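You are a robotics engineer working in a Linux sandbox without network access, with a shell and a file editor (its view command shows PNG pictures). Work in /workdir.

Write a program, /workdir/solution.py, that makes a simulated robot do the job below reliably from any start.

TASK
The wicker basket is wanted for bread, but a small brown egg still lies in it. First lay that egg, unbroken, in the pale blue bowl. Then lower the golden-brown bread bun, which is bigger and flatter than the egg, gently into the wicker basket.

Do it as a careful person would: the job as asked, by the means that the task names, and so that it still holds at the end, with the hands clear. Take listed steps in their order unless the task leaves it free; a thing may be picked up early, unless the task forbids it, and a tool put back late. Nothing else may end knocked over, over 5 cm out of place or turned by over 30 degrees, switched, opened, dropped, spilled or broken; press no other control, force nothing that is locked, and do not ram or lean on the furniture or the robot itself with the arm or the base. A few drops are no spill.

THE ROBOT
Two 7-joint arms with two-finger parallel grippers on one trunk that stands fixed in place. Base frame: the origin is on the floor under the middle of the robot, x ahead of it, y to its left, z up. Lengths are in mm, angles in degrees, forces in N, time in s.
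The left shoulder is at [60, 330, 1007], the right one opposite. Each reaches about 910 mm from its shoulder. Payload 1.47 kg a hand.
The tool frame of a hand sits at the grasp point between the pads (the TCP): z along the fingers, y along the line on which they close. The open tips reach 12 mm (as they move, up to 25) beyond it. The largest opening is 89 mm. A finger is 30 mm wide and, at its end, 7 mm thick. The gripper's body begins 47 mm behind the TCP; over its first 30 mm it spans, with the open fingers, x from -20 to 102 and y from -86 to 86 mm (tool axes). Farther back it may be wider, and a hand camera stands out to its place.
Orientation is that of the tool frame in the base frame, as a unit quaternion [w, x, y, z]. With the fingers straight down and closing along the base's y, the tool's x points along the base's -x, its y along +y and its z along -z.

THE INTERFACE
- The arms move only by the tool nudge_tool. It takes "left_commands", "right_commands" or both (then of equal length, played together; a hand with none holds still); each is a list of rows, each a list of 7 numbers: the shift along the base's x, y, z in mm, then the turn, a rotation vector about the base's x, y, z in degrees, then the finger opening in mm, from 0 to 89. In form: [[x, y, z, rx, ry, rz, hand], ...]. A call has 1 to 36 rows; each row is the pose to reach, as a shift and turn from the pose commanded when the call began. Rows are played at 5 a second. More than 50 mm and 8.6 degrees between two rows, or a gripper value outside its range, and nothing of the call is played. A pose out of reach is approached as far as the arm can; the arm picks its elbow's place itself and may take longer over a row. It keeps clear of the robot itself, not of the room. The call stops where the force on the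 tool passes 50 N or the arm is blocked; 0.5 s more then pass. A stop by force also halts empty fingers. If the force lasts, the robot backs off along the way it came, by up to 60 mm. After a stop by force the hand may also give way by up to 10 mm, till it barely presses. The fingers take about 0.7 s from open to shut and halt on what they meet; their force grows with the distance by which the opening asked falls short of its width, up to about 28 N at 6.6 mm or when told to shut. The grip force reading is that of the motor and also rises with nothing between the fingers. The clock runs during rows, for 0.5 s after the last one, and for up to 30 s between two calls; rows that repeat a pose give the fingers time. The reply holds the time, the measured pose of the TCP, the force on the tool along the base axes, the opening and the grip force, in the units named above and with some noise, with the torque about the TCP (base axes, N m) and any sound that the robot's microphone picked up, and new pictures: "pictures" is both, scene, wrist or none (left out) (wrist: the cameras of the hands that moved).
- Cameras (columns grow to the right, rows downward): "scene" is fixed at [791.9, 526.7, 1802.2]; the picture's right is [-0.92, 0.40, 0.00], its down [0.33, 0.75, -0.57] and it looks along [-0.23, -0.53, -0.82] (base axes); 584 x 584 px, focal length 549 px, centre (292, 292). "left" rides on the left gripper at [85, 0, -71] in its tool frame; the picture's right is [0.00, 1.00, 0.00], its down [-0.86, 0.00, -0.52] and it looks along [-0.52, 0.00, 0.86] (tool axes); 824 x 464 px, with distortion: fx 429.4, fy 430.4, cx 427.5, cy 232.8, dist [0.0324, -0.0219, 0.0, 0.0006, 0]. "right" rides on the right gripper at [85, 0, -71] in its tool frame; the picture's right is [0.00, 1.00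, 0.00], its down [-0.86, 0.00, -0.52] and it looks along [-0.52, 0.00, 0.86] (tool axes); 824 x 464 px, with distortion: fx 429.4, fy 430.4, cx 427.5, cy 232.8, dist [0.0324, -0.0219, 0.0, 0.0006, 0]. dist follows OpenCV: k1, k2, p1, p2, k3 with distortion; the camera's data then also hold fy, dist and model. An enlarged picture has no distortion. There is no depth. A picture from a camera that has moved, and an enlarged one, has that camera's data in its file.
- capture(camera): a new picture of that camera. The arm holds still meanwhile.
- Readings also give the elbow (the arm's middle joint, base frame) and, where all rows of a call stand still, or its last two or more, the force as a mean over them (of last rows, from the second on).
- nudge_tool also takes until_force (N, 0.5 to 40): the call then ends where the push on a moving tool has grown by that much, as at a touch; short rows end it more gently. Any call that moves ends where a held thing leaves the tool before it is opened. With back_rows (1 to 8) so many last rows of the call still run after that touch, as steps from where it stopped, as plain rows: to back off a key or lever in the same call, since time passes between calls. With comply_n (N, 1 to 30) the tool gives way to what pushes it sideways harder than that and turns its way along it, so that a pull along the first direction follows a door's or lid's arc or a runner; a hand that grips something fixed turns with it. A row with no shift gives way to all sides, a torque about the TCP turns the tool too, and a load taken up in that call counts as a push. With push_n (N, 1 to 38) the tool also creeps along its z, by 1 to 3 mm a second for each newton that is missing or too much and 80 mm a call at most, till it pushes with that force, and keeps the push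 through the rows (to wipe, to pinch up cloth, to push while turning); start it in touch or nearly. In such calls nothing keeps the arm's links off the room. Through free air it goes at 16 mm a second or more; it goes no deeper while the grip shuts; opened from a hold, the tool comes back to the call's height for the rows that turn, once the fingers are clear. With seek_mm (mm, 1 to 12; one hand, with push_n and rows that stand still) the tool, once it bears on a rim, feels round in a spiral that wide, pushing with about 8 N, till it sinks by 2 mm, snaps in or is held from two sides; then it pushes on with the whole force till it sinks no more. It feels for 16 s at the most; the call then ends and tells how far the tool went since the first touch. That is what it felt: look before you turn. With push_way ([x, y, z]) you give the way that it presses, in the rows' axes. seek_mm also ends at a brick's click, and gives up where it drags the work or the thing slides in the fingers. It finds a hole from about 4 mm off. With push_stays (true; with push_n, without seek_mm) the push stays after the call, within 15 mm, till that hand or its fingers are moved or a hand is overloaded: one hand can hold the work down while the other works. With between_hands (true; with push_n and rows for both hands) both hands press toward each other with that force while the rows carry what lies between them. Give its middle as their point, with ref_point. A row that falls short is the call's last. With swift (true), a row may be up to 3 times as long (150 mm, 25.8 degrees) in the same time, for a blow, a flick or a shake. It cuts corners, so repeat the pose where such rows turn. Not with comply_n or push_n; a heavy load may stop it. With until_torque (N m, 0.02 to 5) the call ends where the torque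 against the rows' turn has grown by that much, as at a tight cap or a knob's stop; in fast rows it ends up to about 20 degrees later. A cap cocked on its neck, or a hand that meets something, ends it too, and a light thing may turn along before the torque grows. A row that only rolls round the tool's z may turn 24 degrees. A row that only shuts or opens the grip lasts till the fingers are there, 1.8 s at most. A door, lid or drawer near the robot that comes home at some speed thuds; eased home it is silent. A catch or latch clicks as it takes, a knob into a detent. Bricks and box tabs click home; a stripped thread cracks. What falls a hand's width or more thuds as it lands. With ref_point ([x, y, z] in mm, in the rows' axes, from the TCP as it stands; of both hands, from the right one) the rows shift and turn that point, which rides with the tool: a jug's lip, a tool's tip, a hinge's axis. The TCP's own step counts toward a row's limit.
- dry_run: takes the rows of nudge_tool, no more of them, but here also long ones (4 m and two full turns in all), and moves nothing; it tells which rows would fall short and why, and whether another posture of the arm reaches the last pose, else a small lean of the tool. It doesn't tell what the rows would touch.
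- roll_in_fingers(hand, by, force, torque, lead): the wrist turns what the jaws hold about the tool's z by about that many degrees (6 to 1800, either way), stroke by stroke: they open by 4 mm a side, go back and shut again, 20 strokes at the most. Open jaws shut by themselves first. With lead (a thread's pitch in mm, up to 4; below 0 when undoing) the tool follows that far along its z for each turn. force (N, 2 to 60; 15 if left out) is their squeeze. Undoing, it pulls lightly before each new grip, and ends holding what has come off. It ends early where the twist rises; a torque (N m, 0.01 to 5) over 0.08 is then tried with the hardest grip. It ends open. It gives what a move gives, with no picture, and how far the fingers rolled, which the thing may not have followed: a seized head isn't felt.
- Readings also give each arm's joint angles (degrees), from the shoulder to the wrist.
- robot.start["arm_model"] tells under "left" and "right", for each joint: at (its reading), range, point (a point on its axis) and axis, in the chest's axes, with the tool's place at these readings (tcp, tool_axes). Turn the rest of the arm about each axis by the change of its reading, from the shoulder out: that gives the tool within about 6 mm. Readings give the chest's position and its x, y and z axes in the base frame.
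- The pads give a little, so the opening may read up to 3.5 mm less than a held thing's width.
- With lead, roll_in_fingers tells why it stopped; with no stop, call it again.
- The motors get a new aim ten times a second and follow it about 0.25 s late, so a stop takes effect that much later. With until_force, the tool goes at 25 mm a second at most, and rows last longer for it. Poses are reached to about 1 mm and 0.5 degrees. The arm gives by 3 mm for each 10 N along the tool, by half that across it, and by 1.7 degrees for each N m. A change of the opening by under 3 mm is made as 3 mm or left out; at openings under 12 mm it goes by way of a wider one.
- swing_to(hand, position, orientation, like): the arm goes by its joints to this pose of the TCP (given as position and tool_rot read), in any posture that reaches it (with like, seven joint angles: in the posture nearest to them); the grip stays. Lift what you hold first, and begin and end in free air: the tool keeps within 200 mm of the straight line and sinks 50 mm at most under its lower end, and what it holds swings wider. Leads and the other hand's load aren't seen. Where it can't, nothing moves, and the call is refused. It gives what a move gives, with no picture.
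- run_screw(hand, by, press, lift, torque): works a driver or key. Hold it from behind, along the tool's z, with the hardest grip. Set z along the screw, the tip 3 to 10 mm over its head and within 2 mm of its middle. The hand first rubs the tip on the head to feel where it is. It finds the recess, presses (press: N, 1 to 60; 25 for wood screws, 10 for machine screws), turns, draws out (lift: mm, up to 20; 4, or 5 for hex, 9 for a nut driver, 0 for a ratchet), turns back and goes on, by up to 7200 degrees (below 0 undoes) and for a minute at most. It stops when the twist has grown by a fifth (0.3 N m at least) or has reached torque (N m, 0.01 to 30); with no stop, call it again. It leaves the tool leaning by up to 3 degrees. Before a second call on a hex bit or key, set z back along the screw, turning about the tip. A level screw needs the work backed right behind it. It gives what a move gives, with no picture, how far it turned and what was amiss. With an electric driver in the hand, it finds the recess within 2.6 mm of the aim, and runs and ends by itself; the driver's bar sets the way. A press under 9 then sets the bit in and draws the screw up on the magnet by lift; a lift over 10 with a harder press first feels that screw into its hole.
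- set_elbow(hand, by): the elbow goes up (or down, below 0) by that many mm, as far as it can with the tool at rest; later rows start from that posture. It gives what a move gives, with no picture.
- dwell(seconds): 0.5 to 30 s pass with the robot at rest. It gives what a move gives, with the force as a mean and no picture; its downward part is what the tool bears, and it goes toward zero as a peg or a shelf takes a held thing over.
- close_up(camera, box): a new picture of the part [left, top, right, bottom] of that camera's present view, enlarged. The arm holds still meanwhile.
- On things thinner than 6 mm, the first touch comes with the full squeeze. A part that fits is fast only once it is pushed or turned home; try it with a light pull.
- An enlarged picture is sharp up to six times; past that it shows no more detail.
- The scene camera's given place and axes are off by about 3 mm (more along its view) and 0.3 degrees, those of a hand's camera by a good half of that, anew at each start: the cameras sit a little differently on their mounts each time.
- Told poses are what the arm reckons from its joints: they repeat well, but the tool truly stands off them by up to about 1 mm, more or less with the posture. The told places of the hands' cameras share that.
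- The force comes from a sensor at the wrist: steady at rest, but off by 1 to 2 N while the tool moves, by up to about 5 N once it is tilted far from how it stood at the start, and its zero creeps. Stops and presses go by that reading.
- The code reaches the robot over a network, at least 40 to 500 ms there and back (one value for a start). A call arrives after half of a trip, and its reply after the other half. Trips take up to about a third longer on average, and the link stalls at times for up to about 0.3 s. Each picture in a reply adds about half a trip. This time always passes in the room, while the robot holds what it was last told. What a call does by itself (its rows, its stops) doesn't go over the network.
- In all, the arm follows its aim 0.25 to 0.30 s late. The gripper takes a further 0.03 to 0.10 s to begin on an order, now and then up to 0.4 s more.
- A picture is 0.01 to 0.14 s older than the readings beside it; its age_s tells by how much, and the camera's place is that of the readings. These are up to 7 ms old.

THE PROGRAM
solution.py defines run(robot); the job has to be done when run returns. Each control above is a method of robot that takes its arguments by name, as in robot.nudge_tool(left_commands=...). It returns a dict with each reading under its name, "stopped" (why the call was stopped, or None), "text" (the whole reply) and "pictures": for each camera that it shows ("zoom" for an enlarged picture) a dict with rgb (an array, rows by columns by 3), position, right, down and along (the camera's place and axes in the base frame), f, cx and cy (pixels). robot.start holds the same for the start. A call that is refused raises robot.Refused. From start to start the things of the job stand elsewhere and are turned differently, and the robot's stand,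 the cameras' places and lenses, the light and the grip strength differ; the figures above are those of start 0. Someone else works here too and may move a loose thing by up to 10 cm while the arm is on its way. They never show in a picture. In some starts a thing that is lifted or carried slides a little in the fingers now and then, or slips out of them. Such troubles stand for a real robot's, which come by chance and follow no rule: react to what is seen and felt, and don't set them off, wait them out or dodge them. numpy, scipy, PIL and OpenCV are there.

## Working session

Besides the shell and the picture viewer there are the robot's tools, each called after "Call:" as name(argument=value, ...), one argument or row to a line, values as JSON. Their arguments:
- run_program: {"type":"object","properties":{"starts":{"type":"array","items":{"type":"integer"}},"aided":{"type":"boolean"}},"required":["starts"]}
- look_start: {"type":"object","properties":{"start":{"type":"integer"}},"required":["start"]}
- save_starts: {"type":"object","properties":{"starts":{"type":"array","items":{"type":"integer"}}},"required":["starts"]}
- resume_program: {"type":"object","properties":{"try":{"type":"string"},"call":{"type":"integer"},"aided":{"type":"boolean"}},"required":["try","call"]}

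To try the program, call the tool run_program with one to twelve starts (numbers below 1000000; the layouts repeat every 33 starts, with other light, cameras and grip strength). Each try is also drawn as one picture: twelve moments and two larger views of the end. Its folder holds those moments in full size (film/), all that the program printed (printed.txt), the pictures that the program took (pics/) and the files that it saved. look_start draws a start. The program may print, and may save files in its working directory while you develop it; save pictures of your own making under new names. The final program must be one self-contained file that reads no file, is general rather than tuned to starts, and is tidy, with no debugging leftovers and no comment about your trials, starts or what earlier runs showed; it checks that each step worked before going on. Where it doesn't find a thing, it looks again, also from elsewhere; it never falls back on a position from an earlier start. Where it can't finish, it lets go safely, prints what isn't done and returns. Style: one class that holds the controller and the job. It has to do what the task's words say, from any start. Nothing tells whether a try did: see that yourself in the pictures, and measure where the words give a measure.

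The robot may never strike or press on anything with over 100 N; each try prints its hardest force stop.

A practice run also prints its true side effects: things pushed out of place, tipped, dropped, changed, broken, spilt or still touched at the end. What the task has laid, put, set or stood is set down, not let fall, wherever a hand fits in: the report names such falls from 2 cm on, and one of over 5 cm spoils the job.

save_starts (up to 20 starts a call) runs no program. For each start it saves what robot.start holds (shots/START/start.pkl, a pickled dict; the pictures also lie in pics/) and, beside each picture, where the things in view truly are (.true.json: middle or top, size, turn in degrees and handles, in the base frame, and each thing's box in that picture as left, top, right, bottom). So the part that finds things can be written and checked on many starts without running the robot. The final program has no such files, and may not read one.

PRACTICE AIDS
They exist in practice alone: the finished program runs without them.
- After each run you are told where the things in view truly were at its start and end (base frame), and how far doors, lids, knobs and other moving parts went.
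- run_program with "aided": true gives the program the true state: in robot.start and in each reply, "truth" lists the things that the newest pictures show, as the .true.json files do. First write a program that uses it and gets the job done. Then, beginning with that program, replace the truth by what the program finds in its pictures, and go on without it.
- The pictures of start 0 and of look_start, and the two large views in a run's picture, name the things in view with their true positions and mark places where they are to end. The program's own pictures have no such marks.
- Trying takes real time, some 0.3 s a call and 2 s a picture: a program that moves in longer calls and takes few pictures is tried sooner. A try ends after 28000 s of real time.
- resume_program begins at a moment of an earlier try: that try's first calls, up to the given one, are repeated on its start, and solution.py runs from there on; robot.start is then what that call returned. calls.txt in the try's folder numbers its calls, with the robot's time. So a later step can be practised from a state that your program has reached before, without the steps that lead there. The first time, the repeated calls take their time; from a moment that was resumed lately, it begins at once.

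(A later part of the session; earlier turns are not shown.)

Call:
run_program(
  starts=[10,12,14,15,17,18,19,20,27,28,32,3],
  aided=true,
)

```text
start 10: the program ran to its end; ended at 111 s after 57 calls; force stops 0; side effects: none; picture: runs/013_start10/film.png
truly, at the start (base frame, mm): egg middle [690.0, -69.0, 935.0], turned -83.0 degrees; blue bowl middle [770.0, -340.0, 935.0], turned -176.0 degrees; bun middle [861.0, 95.0, 928.0]; wicker basket middle [700.0, -97.0, 960.0], turned 180.0 degrees
truly, at the end (base frame, mm): egg middle [771.0, -344.0, 941.0], turned -77.0 degrees; blue bowl middle [770.0, -340.0, 935.0], turned -176.0 degrees; bun middle [694.0, -94.0, 934.0]; wicker basket middle [700.0, -97.0, 960.0], turned 180.0 degrees
truly, parts that move: tap spout turns from 0 (shut) to 60 (open) degrees: 0 at the start, 0 to 0 on the way, 0 at the end
set_fingers r [769.5, -340.1, 955.5] F[-0.1, 0.1, 0.1] w52.4 f0.1  
54.9 transfer>set_down>let_go>rise>move r [769.9, -339.3, 1070.4] F[-0.5, 0.1, 0.0] w52.4 f0.1  
56.8 transfer>inspect>travel>move r [734.7, -339.9, 1166.3] F[-1.1, 0.4, 0.6] w52.4 f0.0  
   * moved egg [ 770. -341.  987.] -> [ 771. -344.  941.]
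The egg lies in the bowl.
59.1 transfer>inspect>travel>park>swing r [340.1, -380.1, 1220.0] F[-0.4, 0.2, 0.5] w52.4 f0.1 [-10, -37, 0, 110, 0, 98, 0] 
61.1 transfer>inspect>travel>swing l [629.9, -50.3, 1214.7] F[-0.2, -0.2, -0.1] w88.8 f0.0 [33, 25, 1, 55, -1, 70, 0] 
62.4 transfer>inspect>travel>move l [658.8, -69.5, 1212.9] F[0.2, -0.2, -0.2] w88.8 f0.1  
65.5 transfer>inspect>travel>move l [804.8, 112.0, 1150.2] F[0.1, 0.0, -0.1] w88.8 f0.0  
67.5 transfer>take>approach>hover>travel>move l [860.5, 95.2, 1070.3] F[0.0, 0.1, 0.1] w88.8 f0.0  
72.4 transfer>take>approach>move l [860.8, 95.1, 984.3] F[0.1, 0.1, 0.3] w88.8 f0.1  
75.9 transfer>take>move l [860.8, 95.1, 939.1] F[-0.2, 0.3, 0.4] w88.8 f0.1  
77.4 transfer>take>set_fingers l [860.9, 95.2, 939.2] F[-0.1, 0.3, 0.4] w80.0 f0.0  
78.8 transfer>take>set_fingers l [860.8, 95.2, 939.3] F[-0.2, 0.3, 0.6] w68.4 f1.2  
   in hand [-4.7  0.5 10.5] planned [-5.9 -0.   7.8]
81.0 transfer>take>move l [860.7, 95.2, 953.8] F[0.0, 0.2, -0.6] w68.0 f0.0  
   in hand [-7.3  0.5 14.2] planned [-5.9 -0.   7.8]
84.5 transfer>take>rise>move l [860.6, 95.2, 1070.6] F[-0.1, 0.2, -0.3] w68.0 f0.7  
   in hand [-8.4  1.1 14.9] planned [-5.9 -0.   7.8]
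88.9 transfer>set_down>approach>hover>travel>move l [700.9, -97.3, 1070.6] F[0.0, 0.0, -0.3] w68.0 f0.1  
   in hand [-8.9  0.3 15.2] planned [-5.9 -0.   7.8]
   in hand [-8.9  0.3 15.2] planned [-5.9 -0.   7.8]
96.2 transfer>set_down>lower_to_rest>move l [701.0, -98.0, 963.2] F[-0.3, -0.1, -0.4] w68.0 f0.2  
101.8 transfer>set_down>lower_to_rest>move l [700.4, -98.0, 944.4] F[-0.4, -0.2, 0.9] w68.0 f0.8  
   in hand [-7.1  0.1  8.6] planned [-5.9 -0.   7.8]
103.4 transfer>set_down>let_go>set_fingers l [701.1, -97.8, 945.1] F[-0.2, 0.0, -0.1] w88.0 f0.0  
106.8 transfer>set_down>let_go>rise>move l [701.0, -97.7, 1070.4] F[-0.3, -0.1, 0.1] w88.0 f0.0  
108.9 transfer>inspect>travel>move l [658.7, -69.5, 1212.8] F[-0.2, 0.3, 0.1] w88.4 f0.1  
   * moved bun [697. -96. 934.] -> [694. -94. 935.]
The bun lies in the basket.
111.2 park>swing l [340.1, 379.8, 1219.7] F[-0.2, -0.1, 0.1] w88.0 f0.1 [-10, -38, 0, 110, 0, 97, 0] 
{'basket', 'bowl', 'bun', 'egg'} [True, True]

start 12: the program ran to its end; ended at 124 s after 57 calls; force stops 0; side effects: none; picture: runs/013_start12/film.png
truly, at the start (base frame, mm): egg middle [690.0, -96.0, 935.0], turned -83.0 degrees; blue bowl middle [876.0, -340.0, 935.0], turned 112.0 degrees; bun middle [759.0, 233.0, 928.0]; wicker basket middle [700.0, -124.0, 960.0], turned 180.0 degrees
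truly, at the end (base frame, mm): egg middle [883.0, -344.0, 941.0], turned -94.0 degrees; blue bowl middle [876.0, -340.0, 935.0], turned 112.0 degrees; bun middle [703.0, -127.0, 934.0]; wicker basket middle [700.0, -124.0, 960.0], turned 180.0 degrees
truly, parts that move: tap spout turns from 0 (shut) to 60 (open) degrees: 0 at the start, 0 to 0 on the way, 0 at the end
.2, 1070.0] F[0.0, 0.2, -0.3] w51.4 f0.1  
57.5 transfer>inspect>travel>move r [817.4, -339.3, 1161.3] F[0.1, 0.4, -0.3] w51.4 f0.0  
   * moved egg [ 876. -340.  987.] -> [ 883. -344.  941.]
The egg lies in the bowl.
60.4 transfer>inspect>travel>park>swing r [340.2, -379.9, 1219.8] F[0.2, -0.1, -0.2] w51.4 f0.1 [-9, -37, 0, 110, 0, 98, 0] 
63.4 transfer>inspect>travel>swing l [624.9, -70.4, 1216.7] F[2.8, -1.2, -0.9] w88.9 f0.1 [35, 27, 1, 52, -1, 70, 0] 
65.6 transfer>inspect>travel>move l [654.8, -92.4, 1208.9] F[3.5, -1.5, -0.3] w88.9 f0.1  
69.5 transfer>inspect>travel>move l [724.8, 237.0, 1153.3] F[2.9, -0.6, -0.9] w88.9 f0.1  
72.6 transfer>take>approach>hover>travel>move l [759.9, 232.5, 1068.3] F[1.0, 0.0, -0.5] w88.9 f0.0  
77.9 transfer>take>approach>move l [759.8, 232.0, 977.8] F[0.7, 0.2, -0.4] w88.9 f0.1  
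81.5 transfer>take>move l [760.0, 232.2, 932.5] F[0.4, 0.0, -0.2] w88.9 f0.1  
87.6 transfer>take>set_fingers l [760.0, 232.2, 932.6] F[0.4, 0.2, 0.0] w80.1 f0.2  
89.0 transfer>take>set_fingers l [760.0, 232.3, 932.7] F[0.3, 0.1, 0.1] w68.2 f0.2  
   in hand [-1.3 -0.6  4.6] planned [-0.5 -0.   4.8]
91.3 transfer>take>move l [759.8, 232.5, 947.5] F[0.4, 0.3, -0.9] w68.2 f0.6  
   in hand [-1.4 -0.5  9.4] planned [-0.5 -0.   4.8]
94.9 transfer>take>rise>move l [759.9, 232.5, 1068.1] F[1.4, 0.1, -1.1] w67.9 f0.6  
   in hand [-1.6  0.3 12. ] planned [-0.5 -0.   4.8]
100.8 transfer>set_down>approach>hover>travel>move l [698.1, -123.0, 1068.4] F[3.0, -1.5, -1.1] w67.9 f0.5  
   in hand [-2.5 -0.  11.7] planned [-0.5 -0.   4.8]
   in hand [-2.5 -0.  11.7] planned [-0.5 -0.   4.8]
108.4 transfer>set_down>lower_to_rest>move l [698.6, -123.1, 957.2] F[2.0, -0.6, -1.2] w67.9 f0.7  
113.8 transfer>set_down>lower_to_rest>move l [698.0, -123.0, 939.6] F[2.0, -0.7, -0.1] w68.2 f0.6  stopped in row 24 (left hand): the force on the tool changed by as much as was asked; the commanded pose now lies on the row's line, as far along as the tool got
   in hand [ 1.3 -0.1  6.5] planned [-0.5 -0.   4.8]
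115.7 transfer>set_down>let_go>set_fingers l [698.1, -123.0, 939.6] F[1.8, -0.7, -0.8] w88.5 f0.0  
119.2 transfer>set_down>let_go>rise>move l [697.9, -123.3, 1069.9] F[2.7, -1.1, -0.6] w88.5 f0.1  
121.3 transfer>inspect>travel>move l [654.1, -91.9, 1210.4] F[3.8, -1.6, -0.6] w88.5 f0.1  
The bun lies in the basket.
123.9 park>swing l [340.8, 379.5, 1219.5] F[0.7, 0.1, -0.5] w88.5 f0.1 [-10, -37, 0, 110, 0, 98, 0] 
{'basket', 'bowl', 'bun', 'egg'} [True, True]

start 14: the program ran to its end; ended at 117 s after 55 calls; force stops 0; side effects: none; picture: runs/013_start14/film.png
truly, at the start (base frame, mm): egg middle [690.0, -145.0, 935.0], turned -83.0 degrees; blue bowl middle [701.0, -383.0, 935.0], turned -101.0 degrees; bun middle [829.0, 106.0, 928.0]; wicker basket middle [700.0, -173.0, 960.0], turned -180.0 degrees
truly, at the end (base frame, mm): egg middle [698.0, -386.0, 941.0], turned -117.0 degrees; blue bowl middle [701.0, -383.0, 935.0], turned -101.0 degrees; bun middle [688.0, -175.0, 934.0]; wicker basket middle [700.0, -173.0, 960.0], turned -180.0 degrees
3, 0.1] w42.5 f17.8  stopped in row 21 (right hand): the force on the tool changed by as much as was asked; the commanded pose now lies on the row's line, as far along as the tool got
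53.1 transfer>set_down>let_go>set_fingers r [701.7, -383.0, 956.8] F[0.2, 0.1, -0.1] w51.7 f0.1  
56.5 transfer>set_down>let_go>rise>move r [701.4, -383.6, 1070.0] F[0.2, 0.1, -0.2] w51.7 f0.0  
59.4 transfer>inspect>travel>move r [665.6, -380.5, 1166.7] F[0.4, 0.3, -0.4] w51.7 f0.0  
   * moved egg [ 700. -383.  987.] -> [ 698. -386.  941.]
The egg lies in the bowl.
62.8 transfer>inspect>travel>move r [665.7, -181.1, 1214.9] F[0.2, 0.1, -0.3] w51.7 f0.0  
66.4 transfer>inspect>travel>move r [758.4, 66.1, 1141.7] F[0.3, 0.0, -0.4] w51.7 f0.1  
69.1 transfer>take>approach>hover>travel>move r [822.9, 115.5, 1070.2] F[0.4, 0.2, -0.6] w88.4 f0.0  
74.2 transfer>take>approach>move r [825.0, 109.0, 985.9] F[0.3, 0.4, -0.4] w88.4 f0.1  
78.1 transfer>take>move r [826.0, 105.9, 940.9] F[0.4, 0.4, -0.2] w88.4 f0.0  
79.7 transfer>take>set_fingers r [826.0, 106.0, 941.1] F[0.3, 0.5, -0.3] w79.6 f0.0  
81.2 transfer>take>set_fingers r [826.0, 105.9, 941.2] F[0.0, 0.6, -0.1] w68.0 f0.4  
   in hand [-7.8  1.4 10.6] planned [-8.4 -0.   8.7]
83.8 transfer>take>move r [825.5, 107.1, 955.9] F[0.2, 0.3, -1.1] w67.7 f0.0  
   in hand [-11.5   1.4  13.5] planned [-8.4 -0.   8.7]
87.5 transfer>take>rise>move r [822.9, 115.3, 1069.6] F[0.0, 0.5, -1.2] w67.7 f0.2  
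   in hand [-11.9   1.5  13.5] planned [-8.4 -0.   8.7]
93.2 transfer>set_down>approach>hover>travel>move r [703.2, -172.1, 1070.2] F[0.4, 0.5, -0.9] w67.7 f0.4  
   in hand [-11.4   0.3  14.4] planned [-8.4 -0.   8.7]
   in hand [-11.4   0.3  14.4] planned [-8.4 -0.   8.7]
100.8 transfer>set_down>lower_to_rest>move r [703.3, -172.2, 964.2] F[0.0, 0.5, -0.8] w67.7 f0.7  
106.5 transfer>set_down>lower_to_rest>move r [703.0, -172.2, 945.5] F[-0.5, 0.2, 0.4] w68.0 f0.9  
   in hand [-10.9   0.7   6.5] planned [-8.4 -0.   8.7]
108.5 transfer>set_down>let_go>set_fingers r [702.9, -172.1, 945.5] F[0.0, 0.4, -0.4] w88.1 f0.0  
112.0 transfer>set_down>let_go>rise>move r [703.6, -172.1, 1069.8] F[0.0, 0.4, -0.5] w88.1 f0.0  
114.2 transfer>inspect>travel>move r [665.3, -180.8, 1215.0] F[0.1, 0.4, -0.6] w88.1 f0.2  
   * moved bun [ 695. -175.  936.] -> [ 688. -175.  935.]
The bun lies in the basket.
116.6 park>swing r [340.3, -379.7, 1219.8] F[0.0, 0.4, -0.7] w88.1 f0.1 [-10, -38, 0, 110, 0, 98, 0] 
{'egg', 'bun', 'basket', 'bowl'} [True, True]

start 15: the program ran to its end; ended at 124 s after 56 calls; force stops 0; side effects: none; picture: runs/013_start15/film.png
truly, at the start (base frame, mm): egg middle [740.0, -136.0, 935.0], turned -83.0 degrees; blue bowl middle [608.0, -395.0, 935.0], turned -154.0 degrees; bun middle [766.0, 110.0, 928.0]; wicker basket middle [750.0, -164.0, 960.0], turned 180.0 degrees
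truly, at the end (base frame, mm): egg middle [606.0, -396.0, 941.0], turned -98.0 degrees; blue bowl middle [608.0, -395.0, 935.0], turned -154.0 degrees; bun middle [743.0, -164.0, 934.0]; wicker basket middle [750.0, -164.0, 960.0], turned -180.0 degrees
ransfer>set_down>lower_to_rest>move r [608.8, -394.8, 955.5] F[0.3, 0.0, 0.6] w41.2 f18.1  stopped in row 21 (right hand): the force on the tool changed by as much as was asked; the commanded pose now lies on the row's line, as far along as the tool got
57.3 transfer>set_down>let_go>set_fingers r [608.8, -394.7, 955.5] F[0.1, 0.1, 0.4] w51.6 f0.1  
60.8 transfer>set_down>let_go>rise>move r [608.2, -394.3, 1070.4] F[0.2, 0.1, 0.1] w51.6 f0.1  
63.6 transfer>inspect>travel>move r [573.1, -390.5, 1166.8] F[0.3, -1.2, 0.5] w51.6 f0.1  
The egg lies in the bowl.
67.7 transfer>inspect>travel>move r [715.3, -171.8, 1215.4] F[0.3, -0.9, 0.2] w51.6 f0.1  
71.3 transfer>inspect>travel>move r [716.7, 78.9, 1148.8] F[0.7, -1.0, 0.0] w51.6 f0.0  
74.2 transfer>take>approach>hover>travel>move r [765.8, 110.0, 1069.8] F[0.4, -1.3, 0.3] w88.8 f0.2  
79.6 transfer>take>approach>move r [766.1, 110.5, 983.9] F[0.3, -1.1, 0.2] w88.8 f0.0  
83.6 transfer>take>move r [765.8, 110.1, 938.7] F[0.4, -0.8, 0.2] w88.8 f0.0  
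85.2 transfer>take>set_fingers r [765.9, 110.1, 938.8] F[0.6, -0.7, 0.4] w79.6 f0.1  
87.0 transfer>take>set_fingers r [765.8, 110.1, 938.8] F[0.6, -1.0, 0.6] w68.0 f0.8  
   in hand [-4.6 -0.1  9.9] planned [-5.4 -0.   8. ]
89.7 transfer>take>move r [766.3, 110.0, 954.2] F[0.5, -0.6, -0.4] w68.0 f0.1  
   in hand [-6.9 -1.3 13.6] planned [-5.4 -0.   8. ]
93.6 transfer>take>rise>move r [765.6, 110.5, 1070.0] F[0.6, -1.4, 0.1] w68.0 f0.0  
   in hand [-8.  -0.8 14.2] planned [-5.4 -0.   8. ]
98.8 transfer>set_down>approach>hover>travel>move r [752.9, -163.1, 1070.7] F[0.5, -0.6, -0.1] w68.0 f0.5  
   in hand [-7.8 -1.  15.2] planned [-5.4 -0.   8. ]
   in hand [-7.8 -1.  15.2] planned [-5.4 -0.   8. ]
106.7 transfer>set_down>lower_to_rest>move r [753.5, -163.6, 962.9] F[0.2, -0.5, -0.3] w68.0 f1.0  
112.6 transfer>set_down>lower_to_rest>move r [752.7, -163.6, 943.8] F[-0.2, -0.4, 0.9] w68.0 f1.4  
   in hand [-6.9 -0.9  7.9] planned [-5.4 -0.   8. ]
114.6 transfer>set_down>let_go>set_fingers r [752.7, -163.6, 943.9] F[0.2, -0.4, 0.3] w88.0 f0.1  
118.2 transfer>set_down>let_go>rise>move r [753.2, -163.4, 1070.5] F[0.1, -0.8, -0.1] w88.0 f0.0  
120.5 transfer>inspect>travel>move r [715.9, -172.0, 1215.1] F[0.5, -1.0, 0.4] w88.0 f0.0  
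   * moved bun [ 747. -164.  935.] -> [ 743. -164.  935.]
The bun lies in the basket.
123.3 park>swing r [340.0, -379.5, 1220.0] F[0.4, -0.1, 0.2] w88.0 f0.1 [-8, -38, -1, 110, 0, 98, 1] 
{'bun', 'egg', 'basket', 'bowl'} [True, True]

start 17: the program ran to its end; ended at 161 s after 77 calls; force stops 0; side effects: none; picture: runs/013_start17/film.png
truly, at the start (base frame, mm): egg middle [827.0, -2.0, 935.0], turned -83.0 degrees; blue bowl middle [587.0, -161.0, 935.0], turned -158.0 degrees; bun middle [649.0, 203.0, 928.0]; wicker basket middle [837.0, -30.0, 960.0], turned 180.0 degrees
truly, at the end (base frame, mm): egg middle [586.0, -168.0, 941.0], turned -68.0 degrees; blue bowl middle [587.0, -161.0, 935.0], turned -158.0 degrees; bun middle [850.0, -39.0, 934.0]; wicker basket middle [852.0, -39.0, 960.0], turned 172.0 degrees
] F[1.2, 0.6, 0.0] w88.4 f0.1  
98.4 transfer>take>approach>move r [649.3, 203.1, 982.9] F[1.1, 0.2, 0.1] w88.4 f0.1  
102.0 transfer>take>move r [648.9, 203.0, 938.1] F[0.5, 0.2, 0.4] w88.4 f0.0  
103.4 transfer>take>set_fingers r [648.9, 203.0, 938.1] F[0.7, 0.1, 0.5] w79.6 f0.0  
105.1 transfer>take>set_fingers r [648.9, 203.0, 938.3] F[0.6, 0.1, 0.6] w67.6 f1.0  
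   in hand [-2.8  0.  10. ] planned [-4.1 -0.   7.9]
107.4 transfer>take>move r [649.1, 202.8, 953.0] F[0.9, 0.4, -0.4] w67.6 f0.6  
   in hand [-4.4 -0.2 13.4] planned [-4.1 -0.   7.9]
110.9 transfer>take>rise>move r [648.9, 203.4, 1070.1] F[0.5, 0.4, -0.8] w67.6 f0.2  
   in hand [-5.1  0.2 15.8] planned [-4.1 -0.   7.9]
115.8 transfer>set_down>approach>hover>travel>move r [769.7, -55.9, 1069.5] F[0.5, 0.2, -0.2] w67.6 f0.8  
   in hand [-5.5 -0.3 15.6] planned [-4.1 -0.   7.9]
   in hand [-5.5 -0.3 15.6] planned [-4.1 -0.   7.9]
123.2 transfer>set_down>lower_to_rest>move r [769.9, -56.2, 962.6] F[0.5, 0.1, -0.1] w67.6 f0.3  
129.0 transfer>set_down>lower_to_rest>move r [769.9, -55.8, 943.6] F[0.4, 0.2, 1.0] w67.6 f0.9  
   in hand [-3.   0.2  9.1] planned [-4.1 -0.   7.9]
130.7 transfer>set_down>let_go>set_fingers r [769.9, -55.9, 943.5] F[0.5, 0.3, 0.4] w87.6 f0.2  
134.2 transfer>set_down>let_go>rise>move r [769.9, -56.3, 1069.8] F[0.5, 0.5, 0.4] w87.6 f0.0  
136.2 transfer>inspect>travel>move r [723.4, -73.7, 1212.3] F[0.7, 0.9, 0.1] w87.6 f0.0  
The bun lies in the basket.
139.2 return_basket>slide_basket>hover>travel>move r [752.7, -167.8, 1069.8] F[0.6, 0.7, 0.9] w45.5 f0.1  
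143.4 return_basket>slide_basket>move r [752.5, -168.1, 1004.3] F[0.6, 0.4, 0.7] w45.5 f0.0  
145.0 return_basket>slide_basket>set_fingers r [752.5, -167.6, 1004.6] F[0.6, 0.8, 0.6] w22.1 f0.2  
146.5 return_basket>slide_basket>set_fingers r [752.2, -166.8, 1004.7] F[-0.3, 1.5, 0.9] w17.9 f22.1  
151.9 return_basket>slide_basket>move r [830.4, -148.9, 1005.6] F[-0.7, -0.2, 1.1] w17.9 f21.9  
153.6 return_basket>slide_basket>set_fingers r [830.6, -148.8, 1004.5] F[0.4, 0.4, 0.8] w45.5 f0.1  
155.9 return_basket>slide_basket>rise>move r [831.1, -148.4, 1070.5] F[0.8, 0.7, 0.4] w45.5 f0.0  
158.2 park>rise>move r [830.0, -150.4, 1141.1] F[0.8, 0.2, 1.1] w45.5 f0.1  
160.8 park>swing r [340.0, -379.6, 1219.3] F[0.3, 0.2, 0.1] w45.5 f0.0 [-10, -38, 0, 110, 0, 98, 0] 
   * moved bun [768. -56. 935.] -> [850. -39. 935.]
   * moved basket [770. -56. 960.] -> [852. -39. 960.]
{'basket', 'bun', 'egg', 'bowl'} [True, True]

start 18: the program ran to its end; ended at 119 s after 55 calls; force stops 0; side effects: none; picture: runs/013_start18/film.png
truly, at the start (base frame, mm): egg middle [690.0, 156.0, 935.0], turned -83.0 degrees; blue bowl middle [695.0, -123.0, 935.0], turned 24.0 degrees; bun middle [641.0, 320.0, 928.0]; wicker basket middle [700.0, 128.0, 960.0], turned 180.0 degrees
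truly, at the end (base frame, mm): egg middle [696.0, -129.0, 941.0], turned -115.0 degrees; blue bowl middle [695.0, -123.0, 935.0], turned 24.0 degrees; bun middle [702.0, 127.0, 934.0]; wicker basket middle [700.0, 128.0, 960.0], turned 180.0 degrees
 
53.5 transfer>set_down>lower_to_rest>move l [692.4, -121.1, 955.1] F[-0.2, -0.5, 0.9] w42.5 f15.6  stopped in row 24 (left hand): the force on the tool changed by as much as was asked; the commanded pose now lies on the row's line, as far along as the tool got
55.2 transfer>set_down>let_go>set_fingers l [692.4, -121.1, 955.1] F[-0.2, -0.5, 0.3] w51.4 f0.1  
58.5 transfer>set_down>let_go>rise>move l [691.8, -121.8, 1070.1] F[-0.5, -0.4, 0.1] w51.4 f0.0  
60.5 transfer>inspect>travel>move l [659.5, -98.2, 1166.0] F[-0.5, -0.9, 0.3] w51.4 f0.0  
   * moved egg [ 694. -125.  987.] -> [ 696. -129.  941.]
The egg lies in the bowl.
64.2 transfer>inspect>travel>move l [666.1, 139.0, 1215.6] F[-0.3, -0.7, 0.2] w51.4 f0.2  
67.2 transfer>inspect>travel>move l [605.6, 320.6, 1154.2] F[-0.2, -0.7, 0.3] w51.4 f0.0  
71.0 transfer>take>approach>hover>travel>move l [640.4, 319.8, 1070.2] F[-0.5, -0.4, 0.4] w88.8 f0.1  
76.6 transfer>take>approach>move l [640.9, 320.2, 978.2] F[-0.5, -0.4, 0.4] w88.8 f0.1  
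80.4 transfer>take>move l [641.2, 319.5, 933.8] F[-0.3, -0.3, 0.3] w88.8 f0.1  
82.0 transfer>take>set_fingers l [641.2, 319.5, 933.7] F[-0.4, -0.2, 0.3] w79.9 f0.1  
83.8 transfer>take>set_fingers l [641.2, 319.5, 933.8] F[-0.4, -0.3, 0.5] w68.1 f0.9  
   in hand [-0.4 -0.4  5.8] planned [-0. -0.  4.]
86.4 transfer>take>move l [640.6, 319.5, 947.8] F[-0.3, -0.6, -0.2] w68.1 f0.3  
   in hand [ 0.5  0.3 10.8] planned [-0. -0.  4.]
90.2 transfer>take>rise>move l [640.8, 319.7, 1070.1] F[-0.3, -0.4, -0.5] w68.1 f0.5  
   in hand [ 0.  -0.4 12.1] planned [-0. -0.  4.]
94.4 transfer>set_down>approach>hover>travel>move l [698.9, 128.0, 1069.9] F[-0.5, -0.3, -0.2] w68.1 f0.7  
   in hand [ 0.4  0.3 12.1] planned [-0. -0.  4.]
   in hand [ 0.4  0.3 12.1] planned [-0. -0.  4.]
102.4 transfer>set_down>lower_to_rest>move l [698.8, 128.3, 957.5] F[-0.6, -0.6, -0.2] w68.1 f0.6  
108.2 transfer>set_down>lower_to_rest>move l [698.6, 128.2, 938.9] F[-0.1, -1.0, 0.9] w68.1 f1.2  
   in hand [1.8 0.4 5.3] planned [-0. -0.  4.]
110.2 transfer>set_down>let_go>set_fingers l [698.6, 128.2, 938.9] F[-0.1, -0.9, 0.2] w88.1 f0.0  
113.8 transfer>set_down>let_go>rise>move l [698.4, 128.0, 1069.9] F[-0.8, -0.8, 0.2] w88.1 f0.1  
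115.9 transfer>inspect>travel>move l [666.3, 138.3, 1215.4] F[-0.8, -0.7, 0.0] w88.1 f0.1  
The bun lies in the basket.
118.6 park>swing l [340.1, 379.5, 1220.0] F[-0.3, -0.8, 0.3] w88.1 f0.0 [-10, -37, 0, 110, 0, 98, 0] 
{'basket', 'bun', 'bowl', 'egg'} [True, True]

start 19: the program ran to its end; ended at 191 s after 94 calls; force stops 0; side effects: none; picture: runs/013_start19/film.png
truly, at the start (base frame, mm): egg middle [806.0, -52.0, 935.0], turned -83.0 degrees; blue bowl middle [782.0, -380.0, 935.0], turned 162.0 degrees; bun middle [787.0, 208.0, 928.0]; wicker basket middle [816.0, -80.0, 960.0], turned -180.0 degrees
truly, at the end (base frame, mm): egg middle [779.0, -386.0, 941.0], turned -81.0 degrees; blue bowl middle [782.0, -380.0, 935.0], turned 162.0 degrees; bun middle [809.0, -86.0, 934.0]; wicker basket middle [814.0, -85.0, 960.0], turned -179.0 degrees
truly, parts that move: tap spout turns from 0 (shut) to 60 (open) degrees: 0 at the start, 0 to 0 on the way, 0 at the end
0 f0.8  
   in hand [-2.3 -0.9  7.8] planned [-2.1 -0.   6.6]
131.9 transfer>take>move l [787.3, 208.0, 950.6] F[0.3, -0.2, -0.7] w67.6 f1.1  
   in hand [-3.1 -1.1 12.2] planned [-2.1 -0.   6.6]
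135.2 transfer>take>rise>move l [787.8, 207.9, 1069.4] F[0.3, -0.1, -0.6] w67.6 f0.8  
   in hand [-3.4 -0.3 13. ] planned [-2.1 -0.   6.6]
139.7 transfer>set_down>approach>hover>travel>move l [717.7, -38.3, 1070.1] F[0.3, -0.2, -0.6] w67.6 f1.3  
   in hand [-3.5 -0.6 13.9] planned [-2.1 -0.   6.6]
   in hand [-3.5 -0.6 13.9] planned [-2.1 -0.   6.6]
146.9 transfer>set_down>lower_to_rest>move l [717.9, -38.6, 960.7] F[0.1, -0.1, -0.5] w67.6 f1.1  
152.5 transfer>set_down>lower_to_rest>move l [717.7, -38.4, 942.1] F[0.2, -0.2, 0.5] w68.0 f0.4  
   in hand [-1.2 -1.   8.1] planned [-2.1 -0.   6.6]
154.3 transfer>set_down>let_go>set_fingers l [717.7, -38.4, 941.9] F[0.0, 0.0, -0.1] w87.6 f0.1  
157.7 transfer>set_down>let_go>rise>move l [717.9, -38.1, 1069.8] F[0.3, -0.2, -0.2] w87.6 f0.1  
159.8 transfer>inspect>travel>move l [681.9, -18.1, 1213.8] F[0.4, -0.1, -0.5] w88.0 f0.0  
The bun lies in the basket.
162.2 return_basket>inspect>travel>park>swing l [340.3, 379.7, 1219.8] F[0.2, -0.2, 0.2] w87.6 f0.1 [-10, -38, 0, 110, 0, 98, 0] 
164.1 return_basket>inspect>travel>swing r [654.3, -66.7, 1215.0] F[-0.1, 0.1, 0.2] w52.0 f0.1 [14, 15, 13, 70, -5, 65, 2] 
165.3 return_basket>inspect>travel>move r [686.9, -54.3, 1214.7] F[0.1, 0.0, -0.1] w52.0 f0.0  
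168.1 return_basket>slide_basket>hover>travel>move r [707.1, -152.0, 1069.9] F[0.2, -0.1, 0.1] w46.0 f0.0  
172.2 return_basket>slide_basket>move r [707.1, -152.4, 1005.1] F[0.3, 0.0, 0.0] w46.0 f0.1  
173.7 return_basket>slide_basket>set_fingers r [707.1, -152.4, 1005.1] F[0.1, 0.1, 0.0] w22.0 f0.2  
175.1 return_basket>slide_basket>set_fingers r [706.9, -151.7, 1005.3] F[-1.2, 1.1, 0.5] w17.6 f19.8  
182.0 return_basket>slide_basket>move r [805.1, -196.9, 1006.6] F[-2.2, 0.8, 2.7] w17.6 f20.0  
183.6 return_basket>slide_basket>set_fingers r [805.2, -196.8, 1005.5] F[0.1, 0.0, 0.0] w46.0 f0.0  
185.8 return_basket>slide_basket>rise>move r [805.2, -196.8, 1069.8] F[0.0, 0.0, -0.1] w46.0 f0.1  
188.1 park>rise>move r [805.5, -197.2, 1140.4] F[0.2, 0.3, 0.1] w46.0 f0.1  
190.6 park>swing r [340.1, -379.5, 1219.7] F[0.2, 0.3, -0.1] w46.0 f0.1 [-9, -37, 0, 110, 0, 98, 0] 
   * moved bun [720. -38. 935.] -> [809. -86. 935.]
   * moved basket [719. -39. 960.] -> [814. -85. 960.]
{'egg', 'bun', 'bowl', 'basket'} [True, True]

start 20: the program ran to its end; ended at 196 s after 83 calls; force stops 0; side effects: none; picture: runs/013_start20/film.png
truly, at the start (base frame, mm): egg middle [791.0, -52.0, 935.0], turned -83.0 degrees; blue bowl middle [681.0, -330.0, 935.0], turned 85.0 degrees; bun middle [907.0, 170.0, 928.0]; wicker basket middle [801.0, -80.0, 960.0], turned -180.0 degrees
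truly, at the end (base frame, mm): egg middle [676.0, -334.0, 941.0], turned -81.0 degrees; blue bowl middle [681.0, -330.0, 935.0], turned 85.0 degrees; bun middle [795.0, -81.0, 934.0]; wicker basket middle [806.0, -83.0, 960.0], turned 177.0 degrees
transfer>take>move l [907.3, 170.5, 954.3] F[-0.1, 0.1, -0.3] w68.0 f0.9  
   in hand [-9.7 -0.9 11.9] planned [-7.1 -0.   6.7]
130.7 transfer>take>rise>move l [907.4, 170.4, 1069.7] F[0.0, 0.2, -0.3] w68.0 f1.0  
   in hand [-10.7  -0.3  13.3] planned [-7.1 -0.   6.7]
136.1 transfer>set_down>approach>hover>travel>move l [730.9, -25.4, 1070.2] F[0.2, 0.3, -0.6] w68.0 f0.7  
   in hand [-10.5  -0.8  14.1] planned [-7.1 -0.   6.7]
   in hand [-10.5  -0.8  14.1] planned [-7.1 -0.   6.7]
144.3 transfer>set_down>lower_to_rest>move l [730.9, -25.4, 962.4] F[0.0, 0.2, -0.6] w68.0 f0.6  
150.2 transfer>set_down>lower_to_rest>move l [730.5, -24.9, 943.9] F[-0.4, 0.2, 0.5] w68.0 f0.7  
   in hand [-9.1 -1.   6.4] planned [-7.1 -0.   6.7]
152.6 transfer>set_down>let_go>set_fingers l [730.4, -25.0, 943.1] F[0.0, 0.1, -0.1] w88.0 f0.1  
156.3 transfer>set_down>let_go>rise>move l [730.6, -25.1, 1070.2] F[-0.1, 0.0, -0.1] w88.0 f0.2  
158.7 transfer>inspect>travel>move l [690.7, -3.7, 1214.8] F[-0.1, 0.3, 0.0] w88.0 f0.0  
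   * moved bun [725. -21. 935.] -> [722. -19. 935.]
The bun lies in the basket.
162.4 return_basket>inspect>travel>park>swing l [341.0, 379.0, 1220.8] F[0.0, 0.3, -0.2] w88.0 f0.0 [-10, -37, 0, 109, 0, 98, 0] 
165.4 return_basket>inspect>travel>swing r [663.9, -54.0, 1215.9] F[0.1, -0.2, 0.1] w52.4 f0.1 [18, 18, 8, 64, -3, 66, 1] 
166.9 return_basket>inspect>travel>move r [695.9, -38.7, 1215.2] F[0.0, -0.2, 0.0] w52.4 f0.0  
171.1 return_basket>slide_basket>hover>travel>move r [717.3, -135.6, 1069.5] F[-0.1, -0.1, -0.1] w46.4 f0.0  
175.9 return_basket>slide_basket>move r [717.7, -135.3, 1004.5] F[-0.1, -0.3, 0.2] w46.4 f0.1  
177.6 return_basket>slide_basket>set_fingers r [717.7, -135.2, 1004.6] F[-0.2, -0.3, 0.2] w22.4 f0.0  
179.3 return_basket>slide_basket>set_fingers r [716.8, -135.1, 1005.1] F[-1.5, 0.3, 0.8] w18.4 f19.6  
185.6 return_basket>slide_basket>move r [791.9, -194.5, 1005.3] F[-1.6, 0.4, 2.3] w17.6 f18.4  
187.4 return_basket>slide_basket>set_fingers r [791.7, -194.1, 1004.5] F[-0.2, -0.2, 0.0] w46.0 f0.1  
189.9 return_basket>slide_basket>rise>move r [792.3, -194.5, 1069.3] F[0.1, -0.2, -0.2] w46.0 f0.0  
192.4 park>rise>move r [792.4, -194.8, 1139.4] F[-0.1, -0.2, -0.1] w46.0 f0.1  
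195.2 park>swing r [340.7, -379.5, 1220.2] F[-0.1, -0.2, 0.2] w46.0 f0.1 [-9, -37, 0, 110, 0, 98, 0] 
   * moved bun [722. -19. 935.] -> [795. -81. 935.]
   * moved basket [728. -24. 960.] -> [806. -83. 960.]
{'basket', 'bowl', 'egg', 'bun'} [True, True]

start 27: the program ran to its end; ended at 135 s after 57 calls; force stops 0; side effects: none; picture: runs/013_start27/film.png
truly, at the start (base frame, mm): egg middle [690.0, -85.0, 935.0], turned -83.0 degrees; blue bowl middle [809.0, -364.0, 935.0], turned -92.0 degrees; bun middle [828.0, 116.0, 928.0]; wicker basket middle [700.0, -113.0, 960.0], turned -180.0 degrees
truly, at the end (base frame, mm): egg middle [811.0, -368.0, 941.0], turned -98.0 degrees; blue bowl middle [809.0, -364.0, 935.0], turned -92.0 degrees; bun middle [697.0, -114.0, 934.0]; wicker basket middle [700.0, -113.0, 960.0], turned 180.0 degrees
.4 transfer>set_down>let_go>set_fingers r [806.9, -362.8, 955.6] F[-0.1, 0.0, -0.2] w51.6 f0.1  
60.9 transfer>set_down>let_go>rise>move r [807.0, -362.6, 1069.7] F[-0.1, -0.2, -0.2] w51.6 f0.1  
63.0 transfer>inspect>travel>move r [773.4, -362.0, 1166.9] F[0.3, -0.6, -0.2] w51.6 f0.0  
   * moved egg [ 809. -363.  987.] -> [ 811. -368.  941.]
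The egg lies in the bowl.
66.4 transfer>inspect>travel>park>swing r [340.5, -379.5, 1219.8] F[-0.1, -0.2, -0.3] w51.6 f0.0 [-9, -37, 0, 110, 0, 98, 0] 
69.5 transfer>inspect>travel>swing l [630.3, -64.1, 1215.1] F[-0.4, 0.9, -0.5] w88.8 f0.1 [35, 27, 0, 52, 0, 70, 0] 
71.0 transfer>inspect>travel>move l [659.5, -84.6, 1212.0] F[-0.4, 1.2, -1.0] w88.8 f0.0  
75.5 transfer>inspect>travel>move l [786.9, 127.0, 1152.6] F[-0.8, 0.7, -0.6] w88.8 f0.0  
78.2 transfer>take>approach>hover>travel>move l [828.6, 114.8, 1069.8] F[-1.0, 1.1, -1.0] w88.8 f0.2  
83.8 transfer>take>approach>move l [828.7, 115.0, 983.4] F[-0.2, 1.1, -0.4] w88.8 f0.1  
88.0 transfer>take>move l [828.5, 115.1, 937.7] F[-0.4, 0.7, -0.2] w88.8 f0.0  
94.3 transfer>take>set_fingers l [828.5, 115.1, 937.9] F[-0.6, 0.8, -0.1] w80.0 f0.4  
96.2 transfer>take>set_fingers l [828.4, 115.1, 938.1] F[-0.4, 0.9, 0.1] w67.2 f0.9  
   in hand [-3.3  0.9  9.6] planned [-4.1 -0.   7.9]
99.1 transfer>take>move l [828.5, 114.9, 953.3] F[-0.3, 0.8, -1.1] w66.8 f0.3  
   in hand [-5.5  0.8 14.3] planned [-4.1 -0.   7.9]
103.1 transfer>take>rise>move l [828.8, 115.1, 1070.3] F[-0.2, 1.1, -0.7] w66.8 f0.6  
   in hand [-6.3  1.2 16.5] planned [-4.1 -0.   7.9]
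108.4 transfer>set_down>approach>hover>travel>move l [699.1, -113.7, 1069.9] F[-0.2, 0.9, -1.1] w66.8 f0.3  
   in hand [-6.8 -0.1 17.8] planned [-4.1 -0.   7.9]
   in hand [-6.8 -0.1 17.8] planned [-4.1 -0.   7.9]
116.5 transfer>set_down>lower_to_rest>move l [699.3, -113.2, 962.6] F[-0.1, 0.6, -0.8] w66.8 f0.1  
122.4 transfer>set_down>lower_to_rest>move l [699.3, -113.3, 944.0] F[-0.8, 0.8, 0.5] w66.8 f0.7  
   in hand [-3.4  0.8  9.4] planned [-4.1 -0.   7.9]
124.9 transfer>set_down>let_go>set_fingers l [699.3, -113.4, 943.9] F[-0.8, 0.5, -0.5] w88.0 f0.0  
128.6 transfer>set_down>let_go>rise>move l [699.6, -113.0, 1069.8] F[-0.6, 1.2, 0.0] w88.0 f0.0  
130.9 transfer>inspect>travel>move l [658.9, -85.7, 1212.3] F[-0.5, 1.1, -0.5] w88.0 f0.1  
The bun lies in the basket.
133.9 park>swing l [339.5, 379.5, 1219.8] F[-0.4, 0.3, -0.8] w88.0 f0.0 [-9, -37, 0, 110, 0, 98, 0] 
{'basket', 'bun', 'bowl', 'egg'} [True, True]

start 28: the program ran to its end; ended at 187 s after 91 calls; force stops 0; side effects: none; picture: runs/013_start28/film.png
truly, at the start (base frame, mm): egg middle [826.0, 48.0, 935.0], turned -83.0 degrees; blue bowl middle [819.0, -223.0, 935.0], turned -161.0 degrees; bun middle [869.0, 340.0, 928.0]; wicker basket middle [836.0, 20.0, 960.0], turned 180.0 degrees
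truly, at the end (base frame, mm): egg middle [820.0, -225.0, 941.0], turned -89.0 degrees; blue bowl middle [819.0, -223.0, 935.0], turned -161.0 degrees; bun middle [849.0, 8.0, 934.0]; wicker basket middle [853.0, 8.0, 960.0], turned 169.0 degrees
, -0.2, -0.1] w88.8 f0.0  
121.8 transfer>take>approach>move l [869.5, 340.7, 982.4] F[-0.1, 0.1, 0.4] w88.8 f0.0  
125.3 transfer>take>move l [869.1, 340.7, 937.6] F[0.0, 0.1, 0.1] w88.8 f0.1  
126.8 transfer>take>set_fingers l [869.1, 340.7, 937.6] F[-0.1, 0.2, 0.1] w80.0 f0.1  
128.4 transfer>take>set_fingers l [869.0, 340.8, 937.7] F[-0.2, 0.3, 0.5] w68.0 f1.0  
   in hand [-3.5  0.8  9.1] planned [-4.5 -0.   8. ]
130.6 transfer>take>move l [869.6, 340.8, 952.9] F[-0.2, 0.0, -0.1] w68.0 f0.4  
   in hand [-5.1  1.8 13. ] planned [-4.5 -0.   8. ]
134.0 transfer>take>rise>move l [869.6, 340.7, 1069.6] F[0.0, -0.2, -0.3] w68.0 f0.4  
   in hand [-5.8  1.8 13.8] planned [-4.5 -0.   8. ]
140.1 transfer>set_down>approach>hover>travel>move l [733.3, -9.1, 1069.2] F[-0.2, 0.1, -0.2] w68.0 f0.2  
   in hand [-5.4  1.8 14.2] planned [-4.5 -0.   8. ]
   in hand [-5.4  1.8 14.2] planned [-4.5 -0.   8. ]
147.2 transfer>set_down>lower_to_rest>move l [733.2, -9.3, 962.0] F[-0.1, 0.0, 0.0] w68.0 f0.7  
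152.9 transfer>set_down>lower_to_rest>move l [733.1, -8.9, 943.2] F[-0.3, 0.1, 1.0] w68.0 f0.8  
   in hand [-5.1  1.5  8.2] planned [-4.5 -0.   8. ]
154.5 transfer>set_down>let_go>set_fingers l [733.2, -8.9, 943.2] F[-0.5, -0.1, 0.1] w88.0 f0.0  
158.0 transfer>set_down>let_go>rise>move l [733.2, -8.8, 1069.3] F[0.0, 0.2, 0.6] w88.0 f0.0  
160.1 transfer>inspect>travel>move l [694.6, 10.2, 1213.0] F[-0.1, -0.1, 0.3] w88.0 f0.0  
The bun lies in the basket.
162.9 return_basket>slide_basket>hover>travel>move l [637.3, -71.0, 1068.9] F[-0.3, -0.2, 0.3] w46.4 f0.1  
167.0 return_basket>slide_basket>move l [637.3, -71.1, 1004.6] F[0.0, -0.1, 0.4] w46.4 f0.1  
168.7 return_basket>slide_basket>set_fingers l [637.3, -71.2, 1004.7] F[-0.1, -0.1, 0.4] w21.6 f0.0  
170.1 return_basket>slide_basket>set_fingers l [637.7, -70.2, 1004.5] F[0.7, 1.7, 1.0] w13.7 f16.4  
177.8 return_basket>slide_basket>move l [758.0, -47.1, 1005.5] F[-2.9, -0.8, 2.9] w13.2 f15.5  
179.5 return_basket>slide_basket>set_fingers l [758.1, -46.0, 1004.5] F[-0.1, 0.1, 0.2] w45.6 f0.1  
181.8 return_basket>slide_basket>rise>move l [758.1, -46.5, 1069.3] F[-0.3, -0.2, 0.2] w45.6 f0.1  
184.0 park>rise>move l [756.0, -46.9, 1139.2] F[-0.4, 0.0, 0.2] w45.6 f0.1  
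186.6 park>swing l [340.3, 379.8, 1220.3] F[0.0, 0.3, 0.5] w45.6 f0.0 [-9, -37, -1, 110, 0, 98, 0] 
   * moved bun [728.  -9. 935.] -> [849.   8. 935.]
   * moved basket [732.  -9. 960.] -> [853.   8. 960.]
{'bowl', 'egg', 'bun', 'basket'} [True, True]

start 32: the program ran to its end; ended at 131 s after 55 calls; force stops 0; side effects: none; picture: runs/013_start32/film.png
truly, at the start (base frame, mm): egg middle [690.0, -168.0, 935.0], turned -83.0 degrees; blue bowl middle [740.0, -415.0, 935.0], turned -162.0 degrees; bun middle [824.0, 87.0, 928.0]; wicker basket middle [700.0, -196.0, 960.0], turned 180.0 degrees
truly, at the end (base frame, mm): egg middle [739.0, -419.0, 941.0], turned -96.0 degrees; blue bowl middle [740.0, -415.0, 935.0], turned -162.0 degrees; bun middle [689.0, -195.0, 934.0]; wicker basket middle [700.0, -196.0, 960.0], turned 180.0 degrees
truly, parts that move: tap spout turns from 0 (shut) to 60 (open) degrees: 0 at the start, 0 to 0 on the way, 0 at the end
] F[0.2, 0.0, 0.4] w42.5 f17.9  stopped in row 23 (right hand): the force on the tool changed by as much as was asked; the commanded pose now lies on the row's line, as far along as the tool got
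58.9 transfer>set_down>let_go>set_fingers r [740.4, -415.1, 956.1] F[0.1, 0.1, 0.1] w51.7 f0.0  
62.5 transfer>set_down>let_go>rise>move r [740.4, -414.9, 1070.7] F[0.3, -0.1, 0.2] w51.3 f0.0  
64.9 transfer>inspect>travel>move r [704.3, -410.2, 1166.9] F[0.3, -0.1, 0.1] w51.7 f0.1  
   * moved egg [ 740. -415.  987.] -> [ 739. -419.  941.]
The egg lies in the bowl.
68.8 transfer>inspect>travel>move r [665.5, -203.1, 1215.2] F[0.3, -0.4, -0.1] w51.7 f0.0  
72.9 transfer>inspect>travel>move r [752.3, 47.8, 1142.3] F[0.0, -0.2, -0.1] w51.7 f0.0  
76.1 transfer>take>approach>hover>travel>move r [818.1, 96.6, 1069.2] F[0.2, -0.3, 0.0] w88.7 f0.0  
81.8 transfer>take>approach>move r [820.0, 90.1, 985.9] F[0.3, -0.5, 0.1] w88.7 f0.0  
86.1 transfer>take>move r [821.0, 86.8, 941.1] F[0.3, -0.3, 0.0] w88.7 f0.0  
87.9 transfer>take>set_fingers r [821.0, 86.8, 941.1] F[0.3, -0.3, 0.2] w79.9 f0.1  
89.8 transfer>take>set_fingers r [820.9, 86.8, 941.3] F[0.0, -0.4, 0.3] w66.0 f1.3  
   in hand [-7.6 -0.7 12.1] planned [-8.1 -0.   9. ]
92.9 transfer>take>move r [821.1, 88.4, 955.8] F[0.1, -0.4, -0.5] w65.6 f1.1  
   in hand [-10.9  -0.3  15.2] planned [-8.1 -0.   9. ]
97.1 transfer>take>rise>move r [818.1, 95.5, 1070.1] F[0.2, -0.3, -0.4] w65.6 f0.4  
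   in hand [-12.4  -0.5  17.8] planned [-8.1 -0.   9. ]
103.2 transfer>set_down>approach>hover>travel>move r [704.5, -195.2, 1070.3] F[0.1, 0.1, -0.4] w65.6 f0.1  
   in hand [-11.4  -0.6  18. ] planned [-8.1 -0.   9. ]
   in hand [-11.4  -0.6  18. ] planned [-8.1 -0.   9. ]
111.6 transfer>set_down>lower_to_rest>move r [704.2, -195.0, 964.4] F[0.0, 0.2, 0.1] w65.6 f0.2  
117.6 transfer>set_down>lower_to_rest>move r [703.4, -195.4, 946.4] F[-0.4, -0.1, 0.8] w65.6 f1.1  
   in hand [-9.7 -1.   8.2] planned [-8.1 -0.   9. ]
120.2 transfer>set_down>let_go>set_fingers r [703.5, -195.4, 945.4] F[0.2, 0.0, 0.1] w87.7 f0.0  
124.0 transfer>set_down>let_go>rise>move r [704.1, -194.7, 1069.8] F[0.2, 0.1, 0.1] w87.7 f0.2  
126.4 transfer>inspect>travel>move r [664.8, -203.4, 1215.6] F[0.3, 0.1, 0.1] w87.7 f0.1  
   * moved bun [ 696. -196.  936.] -> [ 689. -195.  935.]
The bun lies in the basket.
129.9 park>swing r [341.6, -379.0, 1220.1] F[0.0, 0.1, 0.0] w87.7 f0.2 [-9, -37, 0, 110, 0, 98, 0] 
{'basket', 'bowl', 'bun', 'egg'} [True, True]

start 3: the program ran to its end; ended at 139 s after 55 calls; force stops 0; side effects: none; picture: runs/013_start3/film.png
truly, at the start (base frame, mm): egg middle [740.0, -109.0, 935.0], turned -83.0 degrees; blue bowl middle [597.0, -401.0, 935.0], turned -122.0 degrees; bun middle [575.0, 235.0, 928.0]; wicker basket middle [750.0, -137.0, 960.0], turned 180.0 degrees
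truly, at the end (base frame, mm): egg middle [597.0, -405.0, 941.0], turned -100.0 degrees; blue bowl middle [597.0, -401.0, 935.0], turned -122.0 degrees; bun middle [747.0, -139.0, 934.0]; wicker basket middle [750.0, -137.0, 960.0], turned 180.0 degrees
r>set_down>lower_to_rest>move r [598.1, -401.0, 955.3] F[0.1, -0.1, 0.3] w42.3 f18.3  stopped in row 21 (right hand): the force on the tool changed by as much as was asked; the commanded pose now lies on the row's line, as far along as the tool got
61.6 transfer>set_down>let_go>set_fingers r [598.1, -401.0, 955.3] F[0.0, 0.0, -0.1] w51.7 f0.0  
65.3 transfer>set_down>let_go>rise>move r [597.7, -401.0, 1070.2] F[-0.1, 0.0, -0.2] w51.7 f0.1  
68.3 transfer>inspect>travel>move r [561.7, -396.1, 1166.9] F[0.1, 0.6, -0.4] w51.7 f0.1  
   * moved egg [ 597. -401.  987.] -> [ 597. -405.  941.]
The egg lies in the bowl.
73.0 transfer>inspect>travel>move r [715.4, -146.2, 1214.9] F[-0.2, 0.4, -0.2] w51.7 f0.0  
78.2 transfer>inspect>travel>move r [550.7, 209.1, 1154.1] F[-0.2, 0.1, 0.0] w51.7 f0.1  
81.4 transfer>take>approach>hover>travel>move r [574.9, 235.3, 1069.7] F[-0.2, 0.3, 0.1] w88.4 f0.1  
87.3 transfer>take>approach>move r [574.5, 235.7, 982.2] F[0.0, 0.3, 0.1] w88.4 f0.1  
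91.8 transfer>take>move r [575.0, 234.8, 937.7] F[-0.1, 0.2, 0.1] w88.4 f0.2  
93.6 transfer>take>set_fingers r [575.0, 234.8, 937.6] F[-0.1, 0.1, 0.2] w80.4 f0.0  
95.4 transfer>take>set_fingers r [574.9, 234.8, 937.8] F[-0.1, 0.2, 0.4] w68.0 f1.0  
   in hand [-2.1 -0.7  9.6] planned [-3.1 -0.   7.4]
98.5 transfer>take>move r [574.9, 235.3, 952.5] F[-0.2, 0.3, -0.6] w67.7 f0.4  
   in hand [-3.3  0.4 14.2] planned [-3.1 -0.   7.4]
102.9 transfer>take>rise>move r [574.9, 234.8, 1070.0] F[-0.1, 0.2, -0.6] w67.7 f1.0  
   in hand [-4.1  0.1 15.8] planned [-3.1 -0.   7.4]
110.4 transfer>set_down>approach>hover>travel>move r [750.3, -136.9, 1070.3] F[-0.2, 0.3, -0.5] w67.7 f0.3  
   in hand [-3.7  0.3 15.9] planned [-3.1 -0.   7.4]
   in hand [-3.7  0.3 15.9] planned [-3.1 -0.   7.4]
119.1 transfer>set_down>lower_to_rest>move r [750.7, -136.8, 961.8] F[-0.1, 0.2, -0.6] w67.7 f0.1  
125.1 transfer>set_down>lower_to_rest>move r [750.1, -136.7, 943.2] F[-0.3, 0.1, 0.6] w67.7 f0.6  
   in hand [-3.5 -0.2  8.8] planned [-3.1 -0.   7.4]
127.8 transfer>set_down>let_go>set_fingers r [750.1, -136.7, 943.2] F[0.0, 0.2, 0.1] w87.6 f0.1  
131.6 transfer>set_down>let_go>rise>move r [750.4, -136.7, 1069.8] F[-0.1, 0.2, -0.2] w87.6 f0.0  
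134.1 transfer>inspect>travel>move r [715.4, -147.1, 1215.4] F[-0.1, 0.5, -0.3] w87.6 f0.0  
The bun lies in the basket.
137.9 park>swing r [341.9, -379.0, 1220.0] F[0.2, 0.1, -0.4] w87.6 f0.1 [-9, -37, 0, 109, 0, 98, 0] 
{'bun', 'egg', 'bowl', 'basket'} [True, True]
```

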